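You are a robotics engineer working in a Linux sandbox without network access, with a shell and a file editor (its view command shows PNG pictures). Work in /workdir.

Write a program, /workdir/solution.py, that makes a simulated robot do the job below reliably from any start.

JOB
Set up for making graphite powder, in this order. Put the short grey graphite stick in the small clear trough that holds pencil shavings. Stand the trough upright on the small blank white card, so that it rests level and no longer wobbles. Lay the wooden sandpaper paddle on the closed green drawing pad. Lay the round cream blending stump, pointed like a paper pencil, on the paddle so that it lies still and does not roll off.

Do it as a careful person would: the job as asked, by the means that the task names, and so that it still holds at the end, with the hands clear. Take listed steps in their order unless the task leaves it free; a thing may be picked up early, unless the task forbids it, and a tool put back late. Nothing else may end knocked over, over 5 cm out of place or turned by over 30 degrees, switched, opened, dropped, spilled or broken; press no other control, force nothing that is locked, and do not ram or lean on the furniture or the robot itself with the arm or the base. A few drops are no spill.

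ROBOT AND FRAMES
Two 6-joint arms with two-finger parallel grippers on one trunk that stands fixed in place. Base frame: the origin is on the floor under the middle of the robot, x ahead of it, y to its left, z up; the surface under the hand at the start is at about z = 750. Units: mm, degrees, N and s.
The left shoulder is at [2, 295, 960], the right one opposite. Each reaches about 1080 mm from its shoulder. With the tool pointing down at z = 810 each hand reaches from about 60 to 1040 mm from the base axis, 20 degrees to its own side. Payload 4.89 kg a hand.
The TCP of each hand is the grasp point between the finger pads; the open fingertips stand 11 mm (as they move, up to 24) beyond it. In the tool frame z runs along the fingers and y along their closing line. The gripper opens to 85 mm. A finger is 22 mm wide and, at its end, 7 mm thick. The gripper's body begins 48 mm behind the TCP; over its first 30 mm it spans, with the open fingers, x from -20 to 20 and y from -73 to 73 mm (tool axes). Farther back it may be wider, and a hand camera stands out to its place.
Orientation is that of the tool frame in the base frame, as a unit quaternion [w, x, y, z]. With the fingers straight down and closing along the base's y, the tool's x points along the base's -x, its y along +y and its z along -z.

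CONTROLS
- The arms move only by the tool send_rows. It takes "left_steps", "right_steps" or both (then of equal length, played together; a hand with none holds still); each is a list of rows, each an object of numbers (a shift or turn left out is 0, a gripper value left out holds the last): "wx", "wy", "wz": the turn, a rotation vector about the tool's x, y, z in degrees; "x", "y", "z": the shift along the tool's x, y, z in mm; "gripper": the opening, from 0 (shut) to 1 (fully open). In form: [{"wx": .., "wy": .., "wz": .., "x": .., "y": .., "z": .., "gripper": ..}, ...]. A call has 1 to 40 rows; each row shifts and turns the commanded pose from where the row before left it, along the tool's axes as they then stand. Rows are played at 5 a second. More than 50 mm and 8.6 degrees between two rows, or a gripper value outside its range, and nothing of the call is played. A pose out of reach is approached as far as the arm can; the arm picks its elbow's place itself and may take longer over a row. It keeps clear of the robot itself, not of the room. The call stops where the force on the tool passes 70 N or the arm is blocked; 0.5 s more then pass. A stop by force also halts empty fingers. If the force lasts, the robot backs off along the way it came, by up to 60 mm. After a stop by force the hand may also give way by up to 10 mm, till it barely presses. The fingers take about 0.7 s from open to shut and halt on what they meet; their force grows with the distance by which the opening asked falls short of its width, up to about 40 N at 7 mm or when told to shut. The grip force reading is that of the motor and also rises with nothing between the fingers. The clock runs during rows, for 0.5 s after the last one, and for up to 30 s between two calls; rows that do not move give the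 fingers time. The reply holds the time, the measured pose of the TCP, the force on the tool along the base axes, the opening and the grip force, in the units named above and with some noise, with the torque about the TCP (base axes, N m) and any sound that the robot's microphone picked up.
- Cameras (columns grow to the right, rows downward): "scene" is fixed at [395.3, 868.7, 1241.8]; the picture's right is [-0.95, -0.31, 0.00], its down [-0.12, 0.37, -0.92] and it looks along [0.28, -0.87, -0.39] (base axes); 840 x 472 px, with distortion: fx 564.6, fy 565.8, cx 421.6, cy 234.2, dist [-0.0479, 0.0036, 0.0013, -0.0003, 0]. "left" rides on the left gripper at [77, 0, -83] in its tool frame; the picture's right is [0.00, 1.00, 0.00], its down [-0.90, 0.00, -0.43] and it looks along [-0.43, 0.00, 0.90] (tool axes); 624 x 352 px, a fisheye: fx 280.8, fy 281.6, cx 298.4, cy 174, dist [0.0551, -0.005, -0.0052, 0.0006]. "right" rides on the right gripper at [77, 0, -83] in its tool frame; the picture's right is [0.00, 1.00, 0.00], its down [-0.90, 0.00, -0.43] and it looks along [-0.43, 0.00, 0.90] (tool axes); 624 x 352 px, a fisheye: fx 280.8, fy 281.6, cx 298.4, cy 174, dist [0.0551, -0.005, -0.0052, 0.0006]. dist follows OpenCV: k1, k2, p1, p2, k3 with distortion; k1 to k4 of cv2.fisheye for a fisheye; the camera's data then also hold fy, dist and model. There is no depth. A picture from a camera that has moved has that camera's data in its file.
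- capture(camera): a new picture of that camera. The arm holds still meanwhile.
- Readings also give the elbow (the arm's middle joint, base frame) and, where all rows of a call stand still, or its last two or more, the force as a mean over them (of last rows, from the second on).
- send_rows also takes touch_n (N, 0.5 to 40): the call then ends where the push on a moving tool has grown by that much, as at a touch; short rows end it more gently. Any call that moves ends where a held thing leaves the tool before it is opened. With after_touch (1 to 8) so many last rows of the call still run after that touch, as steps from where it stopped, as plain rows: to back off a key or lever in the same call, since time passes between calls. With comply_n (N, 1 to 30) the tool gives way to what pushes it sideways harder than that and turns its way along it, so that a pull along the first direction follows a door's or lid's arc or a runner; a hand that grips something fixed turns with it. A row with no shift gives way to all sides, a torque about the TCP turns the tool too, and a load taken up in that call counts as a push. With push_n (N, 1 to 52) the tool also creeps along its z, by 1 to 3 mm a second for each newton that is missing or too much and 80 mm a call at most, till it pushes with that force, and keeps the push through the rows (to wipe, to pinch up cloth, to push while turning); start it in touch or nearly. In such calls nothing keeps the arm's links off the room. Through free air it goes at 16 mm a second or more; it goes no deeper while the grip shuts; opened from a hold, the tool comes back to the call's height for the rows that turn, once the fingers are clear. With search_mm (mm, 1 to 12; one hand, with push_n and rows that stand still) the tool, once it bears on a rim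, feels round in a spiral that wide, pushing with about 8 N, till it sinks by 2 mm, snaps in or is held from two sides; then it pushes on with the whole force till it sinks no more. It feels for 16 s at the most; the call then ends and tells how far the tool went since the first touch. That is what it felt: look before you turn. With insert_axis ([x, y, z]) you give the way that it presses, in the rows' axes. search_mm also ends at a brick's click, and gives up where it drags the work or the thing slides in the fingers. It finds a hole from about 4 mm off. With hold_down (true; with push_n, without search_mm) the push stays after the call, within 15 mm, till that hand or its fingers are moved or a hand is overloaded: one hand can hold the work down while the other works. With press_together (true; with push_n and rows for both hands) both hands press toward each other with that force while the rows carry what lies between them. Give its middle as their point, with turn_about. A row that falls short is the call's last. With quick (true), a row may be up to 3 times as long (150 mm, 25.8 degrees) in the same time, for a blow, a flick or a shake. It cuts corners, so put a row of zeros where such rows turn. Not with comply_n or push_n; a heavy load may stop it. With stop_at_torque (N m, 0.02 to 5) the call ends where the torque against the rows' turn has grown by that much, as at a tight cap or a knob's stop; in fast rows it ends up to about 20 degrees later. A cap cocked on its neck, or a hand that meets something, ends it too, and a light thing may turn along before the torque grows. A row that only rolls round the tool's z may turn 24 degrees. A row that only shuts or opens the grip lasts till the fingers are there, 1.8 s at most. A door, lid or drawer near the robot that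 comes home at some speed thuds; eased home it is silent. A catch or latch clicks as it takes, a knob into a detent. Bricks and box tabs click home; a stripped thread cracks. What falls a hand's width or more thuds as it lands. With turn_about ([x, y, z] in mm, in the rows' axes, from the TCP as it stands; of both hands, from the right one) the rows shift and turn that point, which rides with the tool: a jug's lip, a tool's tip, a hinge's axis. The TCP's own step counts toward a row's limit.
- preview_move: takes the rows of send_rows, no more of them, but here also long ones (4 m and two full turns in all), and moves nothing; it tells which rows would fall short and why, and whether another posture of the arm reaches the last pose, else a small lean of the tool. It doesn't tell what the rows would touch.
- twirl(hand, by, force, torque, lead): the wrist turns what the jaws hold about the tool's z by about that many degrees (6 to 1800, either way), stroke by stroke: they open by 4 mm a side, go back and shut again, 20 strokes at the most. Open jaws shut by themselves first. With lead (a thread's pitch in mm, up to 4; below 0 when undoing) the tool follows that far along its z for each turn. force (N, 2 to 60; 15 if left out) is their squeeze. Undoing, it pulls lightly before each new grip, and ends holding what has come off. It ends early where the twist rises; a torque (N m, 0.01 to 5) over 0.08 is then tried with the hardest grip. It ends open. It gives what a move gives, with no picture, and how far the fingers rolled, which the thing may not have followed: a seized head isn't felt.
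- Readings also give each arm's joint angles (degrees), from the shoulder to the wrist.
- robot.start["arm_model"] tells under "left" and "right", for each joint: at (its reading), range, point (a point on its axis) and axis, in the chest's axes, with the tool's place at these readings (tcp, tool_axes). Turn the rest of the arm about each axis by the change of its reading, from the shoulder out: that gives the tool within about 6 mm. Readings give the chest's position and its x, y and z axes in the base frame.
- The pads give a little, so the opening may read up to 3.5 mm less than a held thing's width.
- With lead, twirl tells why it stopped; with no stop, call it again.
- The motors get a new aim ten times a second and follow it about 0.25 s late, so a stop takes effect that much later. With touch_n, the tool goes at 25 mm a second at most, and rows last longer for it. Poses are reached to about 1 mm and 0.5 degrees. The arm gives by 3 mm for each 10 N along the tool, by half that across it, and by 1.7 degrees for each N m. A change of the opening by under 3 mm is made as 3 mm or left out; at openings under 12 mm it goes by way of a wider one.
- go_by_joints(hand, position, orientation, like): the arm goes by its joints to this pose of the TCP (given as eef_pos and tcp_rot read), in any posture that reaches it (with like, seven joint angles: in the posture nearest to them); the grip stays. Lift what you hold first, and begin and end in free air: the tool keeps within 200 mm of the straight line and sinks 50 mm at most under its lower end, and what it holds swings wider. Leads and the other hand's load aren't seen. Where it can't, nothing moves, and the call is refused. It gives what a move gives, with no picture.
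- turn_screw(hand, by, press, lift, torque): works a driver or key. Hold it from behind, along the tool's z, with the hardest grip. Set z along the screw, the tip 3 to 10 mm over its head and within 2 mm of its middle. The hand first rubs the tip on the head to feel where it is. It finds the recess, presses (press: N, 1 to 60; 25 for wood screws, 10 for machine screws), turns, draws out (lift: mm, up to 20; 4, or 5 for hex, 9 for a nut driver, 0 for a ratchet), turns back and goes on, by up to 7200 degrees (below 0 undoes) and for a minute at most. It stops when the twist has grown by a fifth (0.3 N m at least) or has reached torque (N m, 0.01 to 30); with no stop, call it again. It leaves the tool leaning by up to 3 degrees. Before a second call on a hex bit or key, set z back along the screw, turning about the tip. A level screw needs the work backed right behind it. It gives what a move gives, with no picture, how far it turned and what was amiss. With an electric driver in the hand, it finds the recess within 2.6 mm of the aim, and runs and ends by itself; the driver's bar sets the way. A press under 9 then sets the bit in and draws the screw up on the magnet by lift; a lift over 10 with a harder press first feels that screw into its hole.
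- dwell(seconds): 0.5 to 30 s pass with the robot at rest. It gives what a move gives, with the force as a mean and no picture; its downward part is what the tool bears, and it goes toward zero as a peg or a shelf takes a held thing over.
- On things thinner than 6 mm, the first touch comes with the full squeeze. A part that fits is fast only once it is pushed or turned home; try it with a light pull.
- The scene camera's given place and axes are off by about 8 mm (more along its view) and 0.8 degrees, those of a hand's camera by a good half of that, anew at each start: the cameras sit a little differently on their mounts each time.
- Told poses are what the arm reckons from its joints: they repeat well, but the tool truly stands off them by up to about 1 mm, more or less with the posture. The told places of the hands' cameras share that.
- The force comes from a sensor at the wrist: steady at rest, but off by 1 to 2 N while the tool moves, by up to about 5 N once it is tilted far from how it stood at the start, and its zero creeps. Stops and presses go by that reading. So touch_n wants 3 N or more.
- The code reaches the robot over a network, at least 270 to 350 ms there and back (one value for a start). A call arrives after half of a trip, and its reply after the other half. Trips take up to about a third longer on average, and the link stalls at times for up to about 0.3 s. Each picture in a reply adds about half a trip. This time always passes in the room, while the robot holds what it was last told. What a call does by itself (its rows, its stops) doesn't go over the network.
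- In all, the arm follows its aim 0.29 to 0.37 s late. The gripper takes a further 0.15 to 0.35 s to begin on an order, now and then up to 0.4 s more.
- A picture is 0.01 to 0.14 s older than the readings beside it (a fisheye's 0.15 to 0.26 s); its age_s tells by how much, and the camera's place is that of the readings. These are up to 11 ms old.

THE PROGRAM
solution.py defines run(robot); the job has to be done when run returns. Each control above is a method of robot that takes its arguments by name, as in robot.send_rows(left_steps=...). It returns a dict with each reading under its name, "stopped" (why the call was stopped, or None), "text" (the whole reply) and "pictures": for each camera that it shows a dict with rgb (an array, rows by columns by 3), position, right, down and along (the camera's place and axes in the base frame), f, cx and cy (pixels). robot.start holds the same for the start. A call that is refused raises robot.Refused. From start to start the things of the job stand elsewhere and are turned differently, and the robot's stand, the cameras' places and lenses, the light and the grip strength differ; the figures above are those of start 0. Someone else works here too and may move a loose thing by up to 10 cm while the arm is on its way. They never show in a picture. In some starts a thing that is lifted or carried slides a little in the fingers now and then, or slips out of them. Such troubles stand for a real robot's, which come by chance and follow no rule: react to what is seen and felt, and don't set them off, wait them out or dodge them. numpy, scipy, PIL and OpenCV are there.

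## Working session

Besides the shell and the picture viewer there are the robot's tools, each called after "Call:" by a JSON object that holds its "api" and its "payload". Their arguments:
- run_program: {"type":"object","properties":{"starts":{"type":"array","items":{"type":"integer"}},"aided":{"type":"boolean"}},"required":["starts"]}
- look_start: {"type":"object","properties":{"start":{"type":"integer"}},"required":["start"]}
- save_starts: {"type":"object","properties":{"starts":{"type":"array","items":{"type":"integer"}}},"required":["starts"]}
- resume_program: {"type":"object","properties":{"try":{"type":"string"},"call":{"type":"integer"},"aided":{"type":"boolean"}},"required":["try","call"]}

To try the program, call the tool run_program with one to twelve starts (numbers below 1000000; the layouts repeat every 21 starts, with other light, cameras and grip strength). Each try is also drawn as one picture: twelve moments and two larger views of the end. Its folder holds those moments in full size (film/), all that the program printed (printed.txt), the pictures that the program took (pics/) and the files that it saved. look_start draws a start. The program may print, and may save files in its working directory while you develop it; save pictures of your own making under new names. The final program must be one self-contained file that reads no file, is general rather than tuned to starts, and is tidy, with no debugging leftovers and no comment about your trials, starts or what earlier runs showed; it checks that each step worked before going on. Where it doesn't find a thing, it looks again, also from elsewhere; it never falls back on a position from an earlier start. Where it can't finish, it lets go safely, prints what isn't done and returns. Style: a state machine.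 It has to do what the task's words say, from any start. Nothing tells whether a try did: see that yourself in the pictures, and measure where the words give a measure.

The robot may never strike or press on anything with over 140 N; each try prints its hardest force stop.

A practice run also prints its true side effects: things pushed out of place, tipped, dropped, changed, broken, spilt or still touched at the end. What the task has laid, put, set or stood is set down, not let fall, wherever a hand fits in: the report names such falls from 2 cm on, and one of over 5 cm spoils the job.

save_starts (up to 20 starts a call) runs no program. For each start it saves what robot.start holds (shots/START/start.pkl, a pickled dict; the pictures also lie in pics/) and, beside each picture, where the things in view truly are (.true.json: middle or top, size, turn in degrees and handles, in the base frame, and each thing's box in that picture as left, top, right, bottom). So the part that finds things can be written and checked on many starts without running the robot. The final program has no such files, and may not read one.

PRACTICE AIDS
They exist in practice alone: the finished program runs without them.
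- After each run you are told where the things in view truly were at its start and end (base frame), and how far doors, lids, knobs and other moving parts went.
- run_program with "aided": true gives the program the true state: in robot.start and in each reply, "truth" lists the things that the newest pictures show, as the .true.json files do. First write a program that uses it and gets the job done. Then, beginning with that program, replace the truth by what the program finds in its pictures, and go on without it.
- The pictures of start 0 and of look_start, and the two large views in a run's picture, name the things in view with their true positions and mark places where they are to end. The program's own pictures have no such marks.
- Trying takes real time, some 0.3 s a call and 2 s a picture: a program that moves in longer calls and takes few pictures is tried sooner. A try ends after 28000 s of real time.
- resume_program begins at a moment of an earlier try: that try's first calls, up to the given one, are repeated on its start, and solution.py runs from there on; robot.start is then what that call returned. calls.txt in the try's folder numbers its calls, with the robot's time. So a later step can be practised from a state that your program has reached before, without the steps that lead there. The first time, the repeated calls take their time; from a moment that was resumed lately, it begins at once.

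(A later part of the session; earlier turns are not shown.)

```bash
cd /workdir && cat src/80_job.py
```

```text
# ---------------------------------------------------------------- the job

# Poses of the right hand; the left one takes their mirror images, in an order that keeps the two apart.
TOUR = np.array([(430, -170, 1020, 0, -8, 0), (540, -480, 1020, 75, 0, 0), (780, -520, 1020, 90, 0, 0),
                 (800, -330, 1020, 0, 10, 0), (800, -160, 1020, -85, 0, 0), (680, -120, 1020, 0, 0, 0),
                 (560, -140, 1020, -85, 0, 0)], float)
PARKED = np.array([360, -600, 1000, -20, 0, 0], float)
MIRROR = {"right": np.ones(6), "left": np.array([1, -1, 1, -1, 1, -1])}
# Where a loaded hand stops, (ahead of, beside) the place for its load, so that its camera sees past the load.
LOOKOUTS = ((20, 105), (20, -105), (30, 55), (30, -55), (110, 0), (30, 0), (0, 0))
AWKWARD = 15.0      # a grip that costs more is only used after a closer look
MAX_VISITS = 14


def apart(thing, spot, other):
    """How far the ends of a thing lie apart between two spots."""
    turn = np.radians(wrap(spot[2] - other[2], thing.period))
    return np.linalg.norm(spot[:2] - other[:2]) + abs(turn) * thing.length / 2


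class Job:
    """A state machine: each state is a method that returns the next one."""

    def __init__(self, robot):
        self.robot, self.arms = robot, Arms(robot)
        self.scene = self.thing = self.target = self.transfer = self.sought = self.looking_hand = None
        self.put_on = None      # the target of the present transfer; None for a place on the bare desk
        self.misses = []        # the spots from which the fingers came away empty
        self.inspected = False

    def run(self):
        state, visits = self.survey, Counter()
        try:
            while state is not None:
                visits[state.__name__, self.thing] += 1
                if visits[state.__name__, self.thing] > MAX_VISITS:
                    raise Stuck(f"too many attempts to {state.__name__.replace('_', ' ')}")
                state = state()
        except (Stuck, self.robot.Refused) as trouble:
            self.give_up(trouble)

    # ------------------------------------------------------------ states

    def survey(self):
        """Looks over the whole desk, tunes the cameras and finds the things."""
        views = [self.arms.view_of(hand, self.robot.start["pictures"][hand]) for hand in HANDS] + self.tour(0)
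        if not calibrate(views, self.arms.mounts):
            views += self.tour(1)
            calibrate(views, self.arms.mounts)
        rough = Scene(views)
        if not rough.find_anywhere([PAD], views, self.arms.can_reach):
            calibrate(views, self.arms.mounts, lambda xy: inside(PAD.bed, to_thing(rough.spots[PAD], xy)) < -20)
        self.scene = Scene(views)
        self.scene.find_anywhere(THINGS, views, self.arms.can_reach)
        return self.choose_step

    def choose_step(self):
        for thing, target in STEPS:
            if not self.scene.lies_on(thing, target):
                self.thing, self.target, self.inspected = thing, target, False
                return self.plan
        return self.review

    def plan(self):
        """Chooses hand, grip and place; if no hand can do it in one go, a place in between."""
        scene, thing = self.scene, self.thing
        for needed in (thing, self.target):
            if needed not in scene.spots:
                self.sought = needed
                return self.search_desk
        relief = scene.relief(thing)
        grips = possible_grips(thing, scene.spots[thing], scene.floors[thing], self.arms, relief)
        direct = plan_transfer(thing, grips, places_on(thing, self.target, scene), scene, self.arms, relief)
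        self.transfer, self.put_on = direct, self.target
        if direct is not None and direct.grip.cost < AWKWARD:
            return self.approach
        if not self.inspected:
            return self.inspect
        relay = plan_transfer(thing, grips, free_places(thing, scene, relief), scene, self.arms, relief)
        if relay is not None and (direct is None or relay.grip.cost < direct.grip.cost - 8):
            self.transfer, self.put_on = relay, None
        return self.draw_out if self.transfer is None else self.approach

    def inspect(self):
        """Looks closely round the thing, to learn how much room there really is."""
        self.inspected = True
        views = list(self.looks_at(self.scene.spots[self.thing]))
        if views and not self.scene.find_near(self.thing, views):
            self.sought = self.thing
            return self.search_near
        return self.plan

    def draw_out(self):
        """Slides a thing that is hemmed in or too far off to where it can be taken."""
        arms, stroke = self.arms, plan_stroke(self.thing, self.scene, self.arms)
        if stroke is None:
            raise Stuck(f"no hand can take the {self.thing.name} where it lies")
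        hand, start = stroke.hand, stroke.start
        self.make_room_for(hand)
        arms.grip(hand, STROKE_OPENING)
        if self.travel(hand, raised(start, HOVER - 20)):
            if arms.shift_to(hand, start[2] + 6, 5.0, touch_n=5):
                arms.shift_to(hand, start[2] - 3 * stroke.on_top, 1.0, touch_n=3)
            if arms.pose[hand][2] < start[2] + 3:
                arms.shift_to(hand, arms.pose[hand][2] - 1.2 * stroke.on_top)
                arms.move({hand: arms.pose[hand] + np.r_[stroke.shift, 0, 0, 0, 0]}, 4.0, touch_n=12)
                arms.shift_to(hand, start[2] + 4)
                self.scene.note(self.thing, self.scene.spots[self.thing] + np.r_[arms.pose[hand][:2] - start[:2], 0])
            arms.shift_to(hand, start[2] + HOVER - 20, 8.0)
        self.sought = self.thing
        return self.search_near

    def approach(self):
        """Hovers over the thing and checks that it still lies there."""
        grip, planned = self.transfer.grip, self.scene.spots[self.thing]
        self.make_room_for(grip.hand)
        self.arms.grip(grip.hand, grip.opening)
        if not self.travel(grip.hand, self.hover_over(self.transfer.pick)):
            return self.plan
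        if not self.scene.find_near(self.thing, [self.look(grip.hand)]):
            self.sought = self.thing
            return self.search_near
        return self.grasp if apart(self.thing, self.scene.spots[self.thing], planned) < 7 else self.choose_step

    def grasp(self):
        arms, grip, spot = self.arms, self.transfer.grip, self.scene.spots[self.thing]
        hover = arms.pose[grip.hand].copy()
        pick = grip.poses(arms.reach[grip.hand], spot, self.scene.floors[self.thing], grip.roll)[0]
        pick[3] = hover[3] + wrap(pick[3] - hover[3])
        arms.move({grip.hand: np.r_[pick[:2], hover[2], pick[3:]]})
        if arms.shift_to(grip.hand, pick[2] + 6, 5.0, touch_n=5):
            arms.move({grip.hand: pick - arms.lag(grip.hand)}, 2.0, touch_n=4)
        misses = sum(apart(self.thing, spot, missed) < 7 for missed in self.misses)
        if arms.pose[grip.hand][2] - pick[2] < (25 if misses else 3):
            arms.grip(grip.hand, grip.width + SQUEEZE, grip.width - SQUEEZE)
            if arms.holds(grip.hand, grip.width):
                self.misses = []
                return self.lift
            arms.grip(grip.hand, grip.opening)
        self.misses.append(spot)
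        arms.shift_to(grip.hand, hover[2], 10.0)
        if misses >= 3:
            self.scene.forget(self.thing)
        return self.plan

    def lift(self):
        grip = self.transfer.grip
        self.transfer.pick = self.arms.pose[grip.hand] + self.arms.lag(grip.hand)
        grip.height = self.transfer.pick[2] - self.scene.floors[self.thing]
        self.arms.shift_to(grip.hand, self.transfer.pick[2] + CARRY, 6.0)
        if not self.loaded():
            return self.recover
        return self.carry if self.put_on is None else self.aim

    def aim(self):
        """Takes the load up to its target and checks where that lies now."""
        arms, scene, grip = self.arms, self.scene, self.transfer.grip
        planned, views = scene.spots[self.put_on], []
        for pose in self.lookouts():
            self.travel(grip.hand, pose, loaded=True)
            if not self.loaded():
                return self.recover
            views.append(arms.look(grip.hand).without(self.thing.corners(*grip.spot(arms.pose[grip.hand]))))
            if scene.find_near(self.put_on, views):
                break
        else:
            return self.put_back
        transfer = plan_transfer(self.thing, [grip], places_on(self.thing, self.put_on, scene), scene, arms,
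                                 scene.relief(self.thing), arms.pose[grip.hand])
        if transfer is None:
            return self.put_back
        self.transfer = replace(transfer, pick=self.transfer.pick)
        return self.carry if apart(self.put_on, scene.spots[self.put_on], planned) < 10 else self.aim

    def carry(self):
        arrived = self.travel(self.transfer.grip.hand, raised(self.transfer.put, self.transfer.rise), loaded=True)
        if not self.loaded():
            return self.recover
        return self.set_down if arrived else self.put_back

    def put_back(self):
        """Returns the load to where it was taken, so that the empty hand can look at the target."""
        self.transfer = replace(self.transfer, put=self.transfer.pick, rise=CARRY)
        self.sought, self.put_on = self.target, None
        return self.carry

    def set_down(self):
        """Lowers the load until it bears on something, and lets go there."""
        arms, grip, put = self.arms, self.transfer.grip, self.transfer.put
        touched = not (arms.shift_to(grip.hand, put[2] + 7, 4.0, touch_n=4)
                       and arms.shift_to(grip.hand, put[2] - 5, 1.0, touch_n=3))
        if touched and 2.5 < arms.pose[grip.hand][2] - put[2] < 16 and self.loaded():
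            arms.shift_to(grip.hand, put[2] - 1, 1.0, touch_n=8)
        if not self.loaded():
            return self.recover
        if not touched or arms.pose[grip.hand][2] - put[2] > 12:
            arms.shift_to(grip.hand, put[2] + self.transfer.rise, 8.0)
            return self.put_back
        arms.grip(grip.hand, grip.width + RELEASE)
        self.scene.note(self.thing, grip.spot(arms.pose[grip.hand])[0])
        arms.wait(0.5)
        arms.shift_to(grip.hand, arms.pose[grip.hand][2] + 15, 5.0)
        arms.move({grip.hand: self.hover_over(put)}, 20.0)
        return self.verify

    def verify(self):
        """Checks from above that the thing lies where it was put."""
        hand = self.transfer.grip.hand
        if self.put_on is None:
            return self.plan if self.sought is None else self.search_near
        if self.scene.relief(None).gap(self.arms.pose[hand][None], hand_points(FULL_OPENING), 8)[0] > 5:
            self.arms.grip(hand, FULL_OPENING)
        self.arms.wait(1.0)
        views = [self.look(hand)]
        for thing in (self.target, self.thing):
            if not self.scene.find_near(thing, views):
                self.sought = thing
                return self.search_near
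        return self.choose_step

    def recover(self):
        """The load has left the fingers: it is looked for round the place where that happened."""
        grip = self.transfer.grip
        self.scene.note(self.thing, grip.spot(self.arms.pose[grip.hand])[0])
        self.let_go(grip.hand)
        self.arms.wait(2.0)
        self.sought = self.thing
        return self.search_near

    def search_near(self):
        views = []
        for view in self.looks_at(self.scene.spots[self.sought]):
            views.append(view)
            if self.scene.find_near(self.sought, views, 190.0):
                self.sought = None
                return self.choose_step
        self.scene.forget(self.sought)
        return self.search_desk

    def search_desk(self):
        for variant in (1, 2):
            if not self.scene.find_anywhere([self.sought], self.tour(variant), self.arms.can_reach):
                self.sought = None
                return self.choose_step
            self.scene.refuted[self.sought].clear()
        raise Stuck(f"the {self.sought.name} is not to be found")

    def review(self):
        """Looks at both piles once more: all has to lie as asked, and lie still."""
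        for pile in ((CARD, TROUGH, STICK), (PAD, PADDLE, STUMP)):
            views, missing = [], pile
            for view in self.looks_at(self.scene.spots[pile[1]]):
                views.append(view)
                missing = [thing for thing in pile if not self.scene.find_near(thing, views)]
                if not missing:
                    break
            if missing:
                self.sought = missing[0]
                return self.search_near
        return self.watch if all(self.scene.lies_on(*step) for step in STEPS) else self.choose_step

    def watch(self):
        """Makes sure that the stump does not creep: two pictures from one pose have to agree."""
        spots = []
        for pause in (0.5, 4.0):
            self.arms.wait(pause)
            if not self.scene.find_near(STUMP, [self.look(self.looking_hand)]):
                return self.review
            spots.append(self.scene.spots[STUMP])
        still = abs(to_thing(spots[0], spots[1][:2])[1]) < 1.5
        return self.finish if still and self.scene.lies_on(STUMP, PADDLE) else self.review

    def finish(self):
        for hand in HANDS:
            self.park(hand)
        print("Done: stick in the trough, trough on the card, paddle on the pad, stump on the paddle.")
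        return None

    def give_up(self, trouble):
        print(f"Stopped: {trouble}.")
        for thing, target in STEPS:
            if self.scene is None or not self.scene.lies_on(thing, target):
                print(f"Not done: the {thing.name} is not seen {'in' if target is TROUGH else 'on'} the {target.name}.")
        with suppress(self.robot.Refused):
            if self.transfer and self.loaded():
                self.travel(self.transfer.grip.hand, raised(self.transfer.pick, CARRY), loaded=True)
            for hand in HANDS:
                self.let_go(hand)

    # ------------------------------------------------------------ moves that several states use

    def tour(self, variant):
        """Takes both cameras over the whole desk; each variant looks from other poses."""
        if self.scene is not None:
            for hand in HANDS:
                self.park(hand)
                self.arms.grip(hand, FULL_OPENING)
        poses = TOUR + np.array([(0, 0, 0, 0, 0, 0), (-35, -25, -15, 25, 0, 0), (-15, -50, -25, -25, 0, 0)])[variant]
        views = []
        for right, left in zip(poses, np.roll(poses, -2, axis=0)):
            self.arms.move({"right": right, "left": left * MIRROR["left"]}, 45.0)
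            views += [self.arms.look(hand) for hand in HANDS]
        return views

    def look(self, hand):
        """A picture with an empty hand; it also clears space in the clutter."""
        view = self.arms.look(hand)
        self.scene.clutter.carve([view])
        self.looking_hand = hand
        return view

    def looks_at(self, spot):
        """Yields pictures of a place from one side after another."""
        hand = min(HANDS, key=lambda hand: np.linalg.norm(spot[:2] - self.arms.reach[hand].base[:2]))
        reach, relief, points = self.arms.reach[hand], self.scene.relief(None), hand_points(FULL_OPENING)
        outward = np.degrees(np.arctan2(*(spot[:2] - reach.base[:2])[::-1]))
        self.make_room_for(hand)
        for turn in (0, 80, -80, 150):
            for back in (0, 50, 100, 150, 200):
                xy = spot[:2] + 10 * heading(outward + turn) - back * heading(outward)
                pose = reach.unwound(np.r_[xy, DESK + 110, outward + turn, back / 10 * (turn == 0), 0])
                pose[2] += max(20 - relief.gap(pose[None], points, 16)[0], 0)
                if reach.spare(pose) > 0 and self.travel(hand, pose):
                    self.arms.grip(hand, FULL_OPENING)
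                    yield self.look(hand)
                    break

    def hover_over(self, pose):
        reach = self.arms.reach[self.transfer.grip.hand]
        poses = [raised(pose, by) for by in (HOVER, HOVER - 10, HOVER - 20)]
        return next((pose for pose in poses if reach.spare(pose) > 0), poses[-1])

    def lookouts(self):
        """Yields the lookouts that are free and over the desk, first those on the hand's side of the target."""
        grip, put = self.transfer.grip, self.transfer.put
        relief, frame = self.scene.relief(self.thing), put[[0, 1, 3]]
        points = np.concatenate([hand_points(grip.width), grip.load_points(self.thing, put)])
        side = np.copysign(1, to_thing(frame, self.arms.pose[grip.hand][:2])[1])
        for xy in to_desk(frame, np.multiply(LOOKOUTS, (1, side))):
            pose = np.r_[xy, put[2] + CARRY, put[3:]]
            pose[2] += max(LOAD_GAP - relief.gap(pose[None], points, 8)[0], 0)
            if (pose[2] < put[2] + self.transfer.rise + 15 and self.arms.reach[grip.hand].spare(pose) > 0
                    and (self.scene.on_desk(xy - (25, 0)) or np.allclose(xy, put[:2]))):
                yield pose

    def loaded(self):
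        return self.arms.holds(self.transfer.grip.hand, self.transfer.grip.width)

    def travel(self, hand, goal, loaded=False):
        """Goes to a pose on a way that clears the relief. Returns whether the hand got there."""
        start, points = self.arms.pose[hand], hand_points(self.arms.opening(hand))
        if loaded:
            points = np.concatenate([points, self.transfer.grip.load_points(self.thing, start)])
        relief = self.scene.relief(self.thing if loaded else None)
        way = route(self.arms.reach[hand], self.scene, relief, start, goal, points, loaded)
        return way is not None and self.arms.move({hand: way[0]}, 25.0 if loaded else 40.0)

    def park(self, hand):
        goal = PARKED * MIRROR[hand]
        if np.abs(self.arms.pose[hand] - goal).max() > 5 and not self.travel(hand, goal):
            raise Stuck(f"the {hand} hand can't get out of the way")

    def make_room_for(self, hand):
        self.park("left" if hand == "right" else "right")

    def let_go(self, hand):
        """Sets down whatever the hand still holds, opens it and lifts it clear."""
        arms = self.arms
        if arms.presses(hand):
            arms.shift_to(hand, DESK + fingertip_reach(arms.opening(hand)), 2.0, touch_n=3)
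        arms.grip(hand, arms.opening(hand) + SQUEEZE + RELEASE)
        arms.shift_to(hand, max(arms.pose[hand][2], DESK + 90), 8.0)


def run(robot):
    Job(robot).run()
```

```bash
cd /workdir && cat src/40_finding.py src/50_clutter.py
```

```text
# ---------------------------------------------------------------- finding things in pictures

UNSEEN = 0.5    # what a hidden part of a mark counts for


def picture_cues(rgb):
    """How well each pixel fits each kind of surface, from 0 to 255."""
    r, g, b = cv2.split(cv2.GaussianBlur(rgb, (0, 0), 0.7))
    most, least = np.maximum(np.maximum(r, g), b) + 4, np.minimum(np.minimum(r, g), b)
    warmth = (r - b) / most
    shade = np.log(rgb.mean(-1) + 20)
    dx, dy = (cv2.Sobel(shade, cv2.CV_32F, *order, scale=1 / 8) for order in ((1, 0), (0, 1)))
    xx, xy, yy = (cv2.GaussianBlur(product, (0, 0), 2) for product in (dx * dx, dx * dy, dy * dy))
    grain = np.sqrt(np.maximum((xx + yy) / 2 - np.hypot((xx - yy) / 2, xy), 0))
    pale = ramp(least, 115, 155) * ramp(warmth, 0.19, 0.11)
    ridge = cv2.morphologyEx(cv2.GaussianBlur(pale * (2 * r - b), (0, 0), 1.5), cv2.MORPH_TOPHAT, disc(14))
    cues = {"pale": pale,
            "cream": pale * ramp(ridge, 4, 10),
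            "bright": ramp(r, 120, 165) * ramp(warmth, -0.12, -0.04),
            "sand": ramp(r, 115, 160) * ramp((g - b) / most, 0.08, 0.18),
            "grey": ramp(warmth, 0.17, 0.06) * ramp(warmth, -0.42, -0.28) * ramp(most, 35, 58)
            * ramp(least, 190, 150) * ramp((r - g) / most, 0.24, 0.12),
            "tan": ramp(cv2.GaussianBlur(warmth, (0, 0), 2), 0.03, 0.14) * ramp(most, 30, 55),
            "speckle": ramp(grain, 0.022, 0.042)}
    return {name: np.round(255 * cue).astype(np.uint8) for name, cue in cues.items()}


def shares(marks):
    weights = np.array([mark.weight for mark in marks])
    return weights / weights.sum()


def log_score(value, seen):
    return np.log(0.1 + 0.9 * (value + UNSEEN * (1 - seen)))


class Evidence:
    """What some views show of level planes over a patch of the desk, fused by their sharpness."""

    def __init__(self, views, grid):
        self.views, self.grid = views, grid
        self.planes, self.layers, self.blur = {}, {}, None

    def plane(self, z):
        """Each cue on the plane at a height, and where that plane is seen."""
        if z not in self.planes:
            points = at_height(self.grid.xy, z).astype(np.float32)
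            totals, weights = Counter(), np.float32(1e-9)
            for view in self.views:
                pixels, size = view.project(points), view.pixel_size(points)
                seen = cv2.remap(view.usable, pixels, None, cv2.INTER_NEAREST) * (size < 3.5)
                weight = (cv2.erode(seen, None, iterations=2) / size ** 4)[..., None]
                totals["edge"] += self.edges(cv2.remap(view.rgb, pixels, None, cv2.INTER_LINEAR)) * weight
                for name, cue in view.cues.items():
                    totals[name] += cv2.remap(cue, pixels, None, cv2.INTER_LINEAR)[..., None] * (weight / 255)
                weights = weights + weight
            for total in totals.values():
                total /= weights
            self.planes[z] = totals, weights > 1e-6
        return self.planes[z]

    def edges(self, rgb):
        """Edge strength, 1 on a crisp edge, times the cosine and sine of twice its normal's angle."""
        shade = cv2.GaussianBlur(np.sqrt(rgb + 10), (0, 0), 0.7)
        dx, dy = (cv2.Sobel(shade, cv2.CV_32F, *order, scale=1 / 8) for order in ((0, 1), (1, 0)))
        xx, xy, yy = ((a * b) @ np.ones(3, np.float32) for a, b in ((dx, dx), (dx, dy), (dy, dy)))
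        strongest = cv2.dilate(xx + yy, np.ones((3, 3), np.uint8)) + (0.15 * self.grid.step) ** 2
        return np.dstack([xx - yy, 2 * xy]) / strongest[..., None]

    def layer(self, cue, z, blur):
        """The blurred cue where it is seen, with the share that is seen as the last channel."""
        if blur != self.blur:
            self.layers, self.blur = {}, blur
        if (cue, z) not in self.layers:
            cues, seen = self.plane(z)
            layer = cv2.GaussianBlur(np.dstack([cues[cue], seen]), (0, 0), blur / self.grid.step)
            if cue == "edge":
                layer[..., :2] *= np.hypot(1, 0.8 * blur / self.grid.step)
            self.layers[cue, z] = layer
        return self.layers[cue, z]

    def agreement(self, mark, spots, z, blur):
        """For each spot: which share of a mark's points agrees with it, and which share is seen."""
        layer = self.layer(mark.cue, z, blur)
        cells = ((to_desk(spots, mark.points) - self.grid.origin) / self.grid.step)[..., ::-1].astype(np.float32)
        mean = cv2.reduce(cv2.remap(layer, cells, None, cv2.INTER_LINEAR), 1, cv2.REDUCE_AVG)[:, 0]
        value, seen = mean[:, 0], mean[:, -1]
        if mark.cue == "edge":
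            value = (mean[:, :2] * heading(2 * (spots[:, 2] + mark.normal))).sum(1)
        value = np.clip(value, 0, seen)
        return seen - value if mark.absent else value, seen

    def match(self, marks, spots, floor, blur):
        """For each spot, from 0 to 1: a score to rank by, how well the seen marks are met, how much is seen."""
        value, seen = np.moveaxis([self.agreement(mark, spots, floor + mark.height, blur) for mark in marks], 0, -1)
        weight = shares(marks)
        share = seen @ weight + 1e-6
        quality = np.exp(seen * np.log(0.1 + 0.9 * value / (seen + 1e-6)) @ weight / share)
        return np.array([np.exp(log_score(value, seen) @ weight), quality, share])

    def sift(self, marks, spots, z, blur):
        """The spots that fit roughly, with their scores; for speed, all marks are looked for at one height."""
        total = np.zeros(len(spots))
        for share, mark in sorted(zip(shares(marks), marks), key=lambda pair: -pair[0]):
            if len(spots):
                total += share * log_score(*self.agreement(mark, spots, z, blur))
                spots, total = spots[total > np.log(0.45)], total[total > np.log(0.45)]
        return np.c_[spots, total]


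@dataclass
class Sighting:
    spot: np.ndarray
    score: float
    margin: float   # by how much the seen marks are met better than they have to be
    seen: float


def fit(thing, views, spot, floor, inertia=0.001):
    """Moves a guess to where the thing's marks fit best; each mm has to gain `inertia` in score."""
    reach = thing.length / 2 + 35
    sharpest = min(view.pixel_size(at_height(spot[:2], floor)) for view in views)
    step = float(np.clip(max(sharpest, thing.length / 200), 0.6, 1.5))
    evidence = Evidence(views, Grid(spot[0] - reach, spot[0] + reach, spot[1] - reach, spot[1] + reach, step))
    offsets = np.array(list(itertools.product((0, -1, 1, -2, 2), repeat=3)), float)
    offsets[:, 2] *= np.degrees(2.5 / thing.length)
    for stride, blur in ((2.5, 2.5), (1.5, 1.5), (1.5, 1.5), (0.7, 1.0), (0.7, 1.0), (0.3, 1.0)):
        trials = np.c_[to_desk(spot, offsets[:, :2] * stride), spot[2] + offsets[:, 2] * stride]
        matches = evidence.match(thing.marks, trials, floor, blur)
        best = np.argmax(matches[0] - inertia * np.abs(offsets).sum(1) * stride)
        spot = trials[best]
    score, quality, seen = matches[:, best]
    return Sighting(spot, score, quality - thing.least_quality, seen)


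def guesses(thing, evidence, floor, allowed, count):
    """The most likely spots of a thing among the cells that `allowed` lets through."""
    grid, level = evidence.grid, 6.0
    width = min(2 * thing.solids[0][2], 40)
    spacing = 3.0 if width < 20 else 4.5 if thing.length < 200 else 6.0
    every = max(1, round(spacing / grid.step))
    key = evidence.layer(thing.key_cue, floor + level, width / 5)[::every, ::every]
    xy = grid.xy[::every, ::every]
    xy = xy[(key[..., 0] > 0.4 * key[..., 1]) | (key[..., 1] < 0.5)]
    xy = xy[allowed(xy)]
    turn = min(np.degrees(3.2 * spacing / thing.length), 10)
    low = [mark for mark in thing.marks if mark.height < 12]
    sparse = [replace(mark, points=mark.points[2::5]) for mark in low]
    ranked = [np.zeros((0, 4))]
    for yaw, first in itertools.product(np.arange(0, thing.period, turn), range(0, len(xy), 30000)):
        spots = at_height(xy[first:first + 30000], yaw).astype(np.float32)
        rough = evidence.sift(sparse, spots, floor + level, 0.6 * spacing)
        likely = rough[np.argsort(-rough[:, 3])[:300], :3]
        ranked.append(evidence.sift(low, likely, floor + level, 0.6 * spacing))
    ranked = np.concatenate(ranked)
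    spots = ranked[np.argsort(-ranked[:, 3]), :3]
    chosen = []
    while len(spots) and len(chosen) < count:
        chosen.append(spots[0])
        spots = spots[(np.linalg.norm(spots[:, :2] - spots[0, :2], axis=1) > 0.3 * thing.length)
                      | (np.abs(wrap(spots[:, 2] - spots[0, 2], thing.period)) > 30)]
    return chosen


# ---------------------------------------------------------------- what stands on the desk

def steepness(shade):
    return np.sqrt(sum(cv2.Sobel(shade, cv2.CV_32F, *order, scale=1 / 8) ** 2 for order in ((1, 0), (0, 1))).sum(-1))


def bare_desk(view):
    """The pixels that show the bare desk: it is dark brown, and its glare comes and goes gradually."""
    shade = cv2.GaussianBlur(np.sqrt(view.rgb + 10), (0, 0), 1.2)
    fine, coarse = (cv2.GaussianBlur(shade, (0, 0), sigma) for sigma in (1.6, 5))
    r, g, b = cv2.split(shade ** 2 - 10)
    edgeless = steepness(shade) < 0.3
    smooth = (steepness(fine) < 0.11) | (edgeless & (steepness(fine - coarse) < 0.08))
    smooth &= (b < 1.15 * r + 6) & (g < 175)
    labels, count = ndimage.label(cv2.morphologyEx(smooth * view.usable, cv2.MORPH_OPEN, disc(2)))
    index, size = np.arange(count + 1), np.bincount(labels.ravel())
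    dark, warmth = (ndimage.sum_labels(values, labels, index) / size for values in (r < 105, r - b))
    sure = ((index > 0) & (size > 1200) & (dark > 0.4) & (warmth > 4) & (warmth < 33))[labels].astype(np.float32)

    near_sure = cv2.GaussianBlur(sure, (0, 0), 12) + 1e-6
    desk_shade = cv2.GaussianBlur(shade * sure[..., None], (0, 0), 12) / near_sure[..., None]
    alike = (np.linalg.norm(shade - desk_shade, axis=-1) < 1.5) & edgeless & (near_sure > 0.01)
    alike = cv2.morphologyEx(alike.astype(np.uint8), cv2.MORPH_OPEN, disc(1))
    return cv2.dilate(alike | sure.astype(np.uint8), disc(1)) & view.usable


class Clutter:
    """The heights of what stands on the desk: space is free where a picture sees the ground through it."""

    LEVELS = (2, 7, 13, 20, 28, 38, 50, 65, 85, 110, 140, 190)

    def __init__(self, views):
        self.grid = Grid(*WORK_AREA, 2.0)
        points = at_height(self.grid.xy, DESK)
        seen = bare = white = 0
        for view in views:
            pale, usable = view.sample(points, view.cues["pale"])
            sharp = usable & (view.pixel_size(points) < 2.5)
            seen, white = seen + sharp, white + sharp * (pale > 127)
            bare = bare + sharp * view.sample(points, view.bare)[0]
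        self.bare = bare >= 2
        self.desk = self.desk_top()
        self.sheets = self.outlines((white > 0.6 * seen) * self.desk)
        self.heights = self.LEVELS[-1] * cv2.erode(self.desk, disc(4)).astype(np.float32)
        self.carve(views)

    def desk_top(self):
        """The cells behind the desk's front edge and between its sides."""
        labels, _ = ndimage.label(ndimage.binary_opening(self.bare, iterations=5))
        large = np.bincount(labels.ravel()) * self.grid.step ** 2 > 180 ** 2
        cells = np.argwhere(large[labels] & (labels > 0))
        if len(cells) == 0:
            raise Stuck("the desk is not to be seen")
        corners = cv2.boxPoints(cv2.minAreaRect(cells[:, ::-1].astype(np.float32)))
        desk = cv2.fillConvexPoly(np.zeros(self.grid.shape, np.uint8), np.round(corners).astype(np.int32), 1)
        return np.maximum.accumulate(desk, axis=0)

    def outlines(self, white):
        """The rims of those white patches that are wide enough to be sheets of paper."""
        sheets = cv2.morphologyEx(cv2.morphologyEx(white, cv2.MORPH_CLOSE, disc(3)), cv2.MORPH_OPEN, disc(16))
        sheets = cv2.dilate(cv2.dilate(sheets, disc(10)) & white | sheets, disc(2))
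        rims, _ = cv2.findContours(sheets, cv2.RETR_EXTERNAL, cv2.CHAIN_APPROX_NONE)
        return [at_height(self.grid.place(rim[:, 0, ::-1]), PAPER_TOP) for rim in rims]

    def ground(self, view):
        """The pixels that show the desk or a sheet of paper on it."""
        paper = np.zeros_like(view.usable)
        for rim in self.sheets:
            cv2.fillPoly(paper, [np.round(view.project(rim)).astype(np.int32)], 1)
        paper &= view.cues["pale"] > 127
        seam = cv2.dilate(view.bare, disc(5)) & cv2.dilate(paper, disc(4))
        return (view.bare | paper | seam) & view.usable

    def carve(self, views):
        """Lowers each column to the first level at which one of the views sees through it."""
        cells, grounds = np.argwhere(self.heights > 0), [self.ground(view) for view in views]
        for below, level in zip((0,) + self.LEVELS[1:], self.LEVELS):
            for view, ground in zip(views, grounds):
                points = at_height(self.grid.place(cells), DESK + level)
                limit = np.array(ground.shape[::-1]) - 1
                column, row = np.round(view.project(points)).astype(int).clip(0, limit).T
                free = (ground[row, column] > 0) & (view.pixel_size(points) < 3.0)
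                at = tuple(cells[free].T)
                self.heights[at] = np.minimum(self.heights[at], below)
                cells = cells[~free]

    def draw(self, heights, spot, box, height, margin=0.0):
        """Sets the cells under one box of a thing to a height."""
        u0, u1, v = box[0] - margin, box[1] + margin, box[2] + margin
        corners = self.grid.cell(to_desk(spot, [(u0, -v), (u1, -v), (u1, v), (u0, v)]))
        cv2.fillConvexPoly(heights, np.round(corners[:, ::-1] * 16).astype(np.int32), float(height), shift=4)

    def erase(self, thing, spot):
        """Takes a thing of the job out of the clutter, as its place is followed apart."""
        for box in thing.solids:
            self.draw(self.heights, spot, box, 0, margin=7 + 0.1 * box[3])


class Relief:
    """The heights over the desk, widened by safety margins."""

    MARGINS = (3, 8, 16)

    def __init__(self, grid, heights):
        self.grid = grid
        tall = cv2.dilate(np.where(heights >= 50, heights + 10, 0).astype(np.float32), disc(2))
        self.widened = {margin: cv2.dilate(np.maximum(heights, tall), disc((margin - 1) / grid.step))
                        for margin in self.MARGINS}

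    def at(self, xy, margin):
        return self.grid.at(self.widened[margin], xy)

    def gap(self, poses, points, margin):
        """The least height of points of the tool frame over the relief, for each pose."""
        placed = poses[:, None, :3] + points @ tool_axes(poses).transpose(0, 2, 1)
        return (placed[..., 2] - DESK - self.at(placed[..., :2], margin)).min(1)
```

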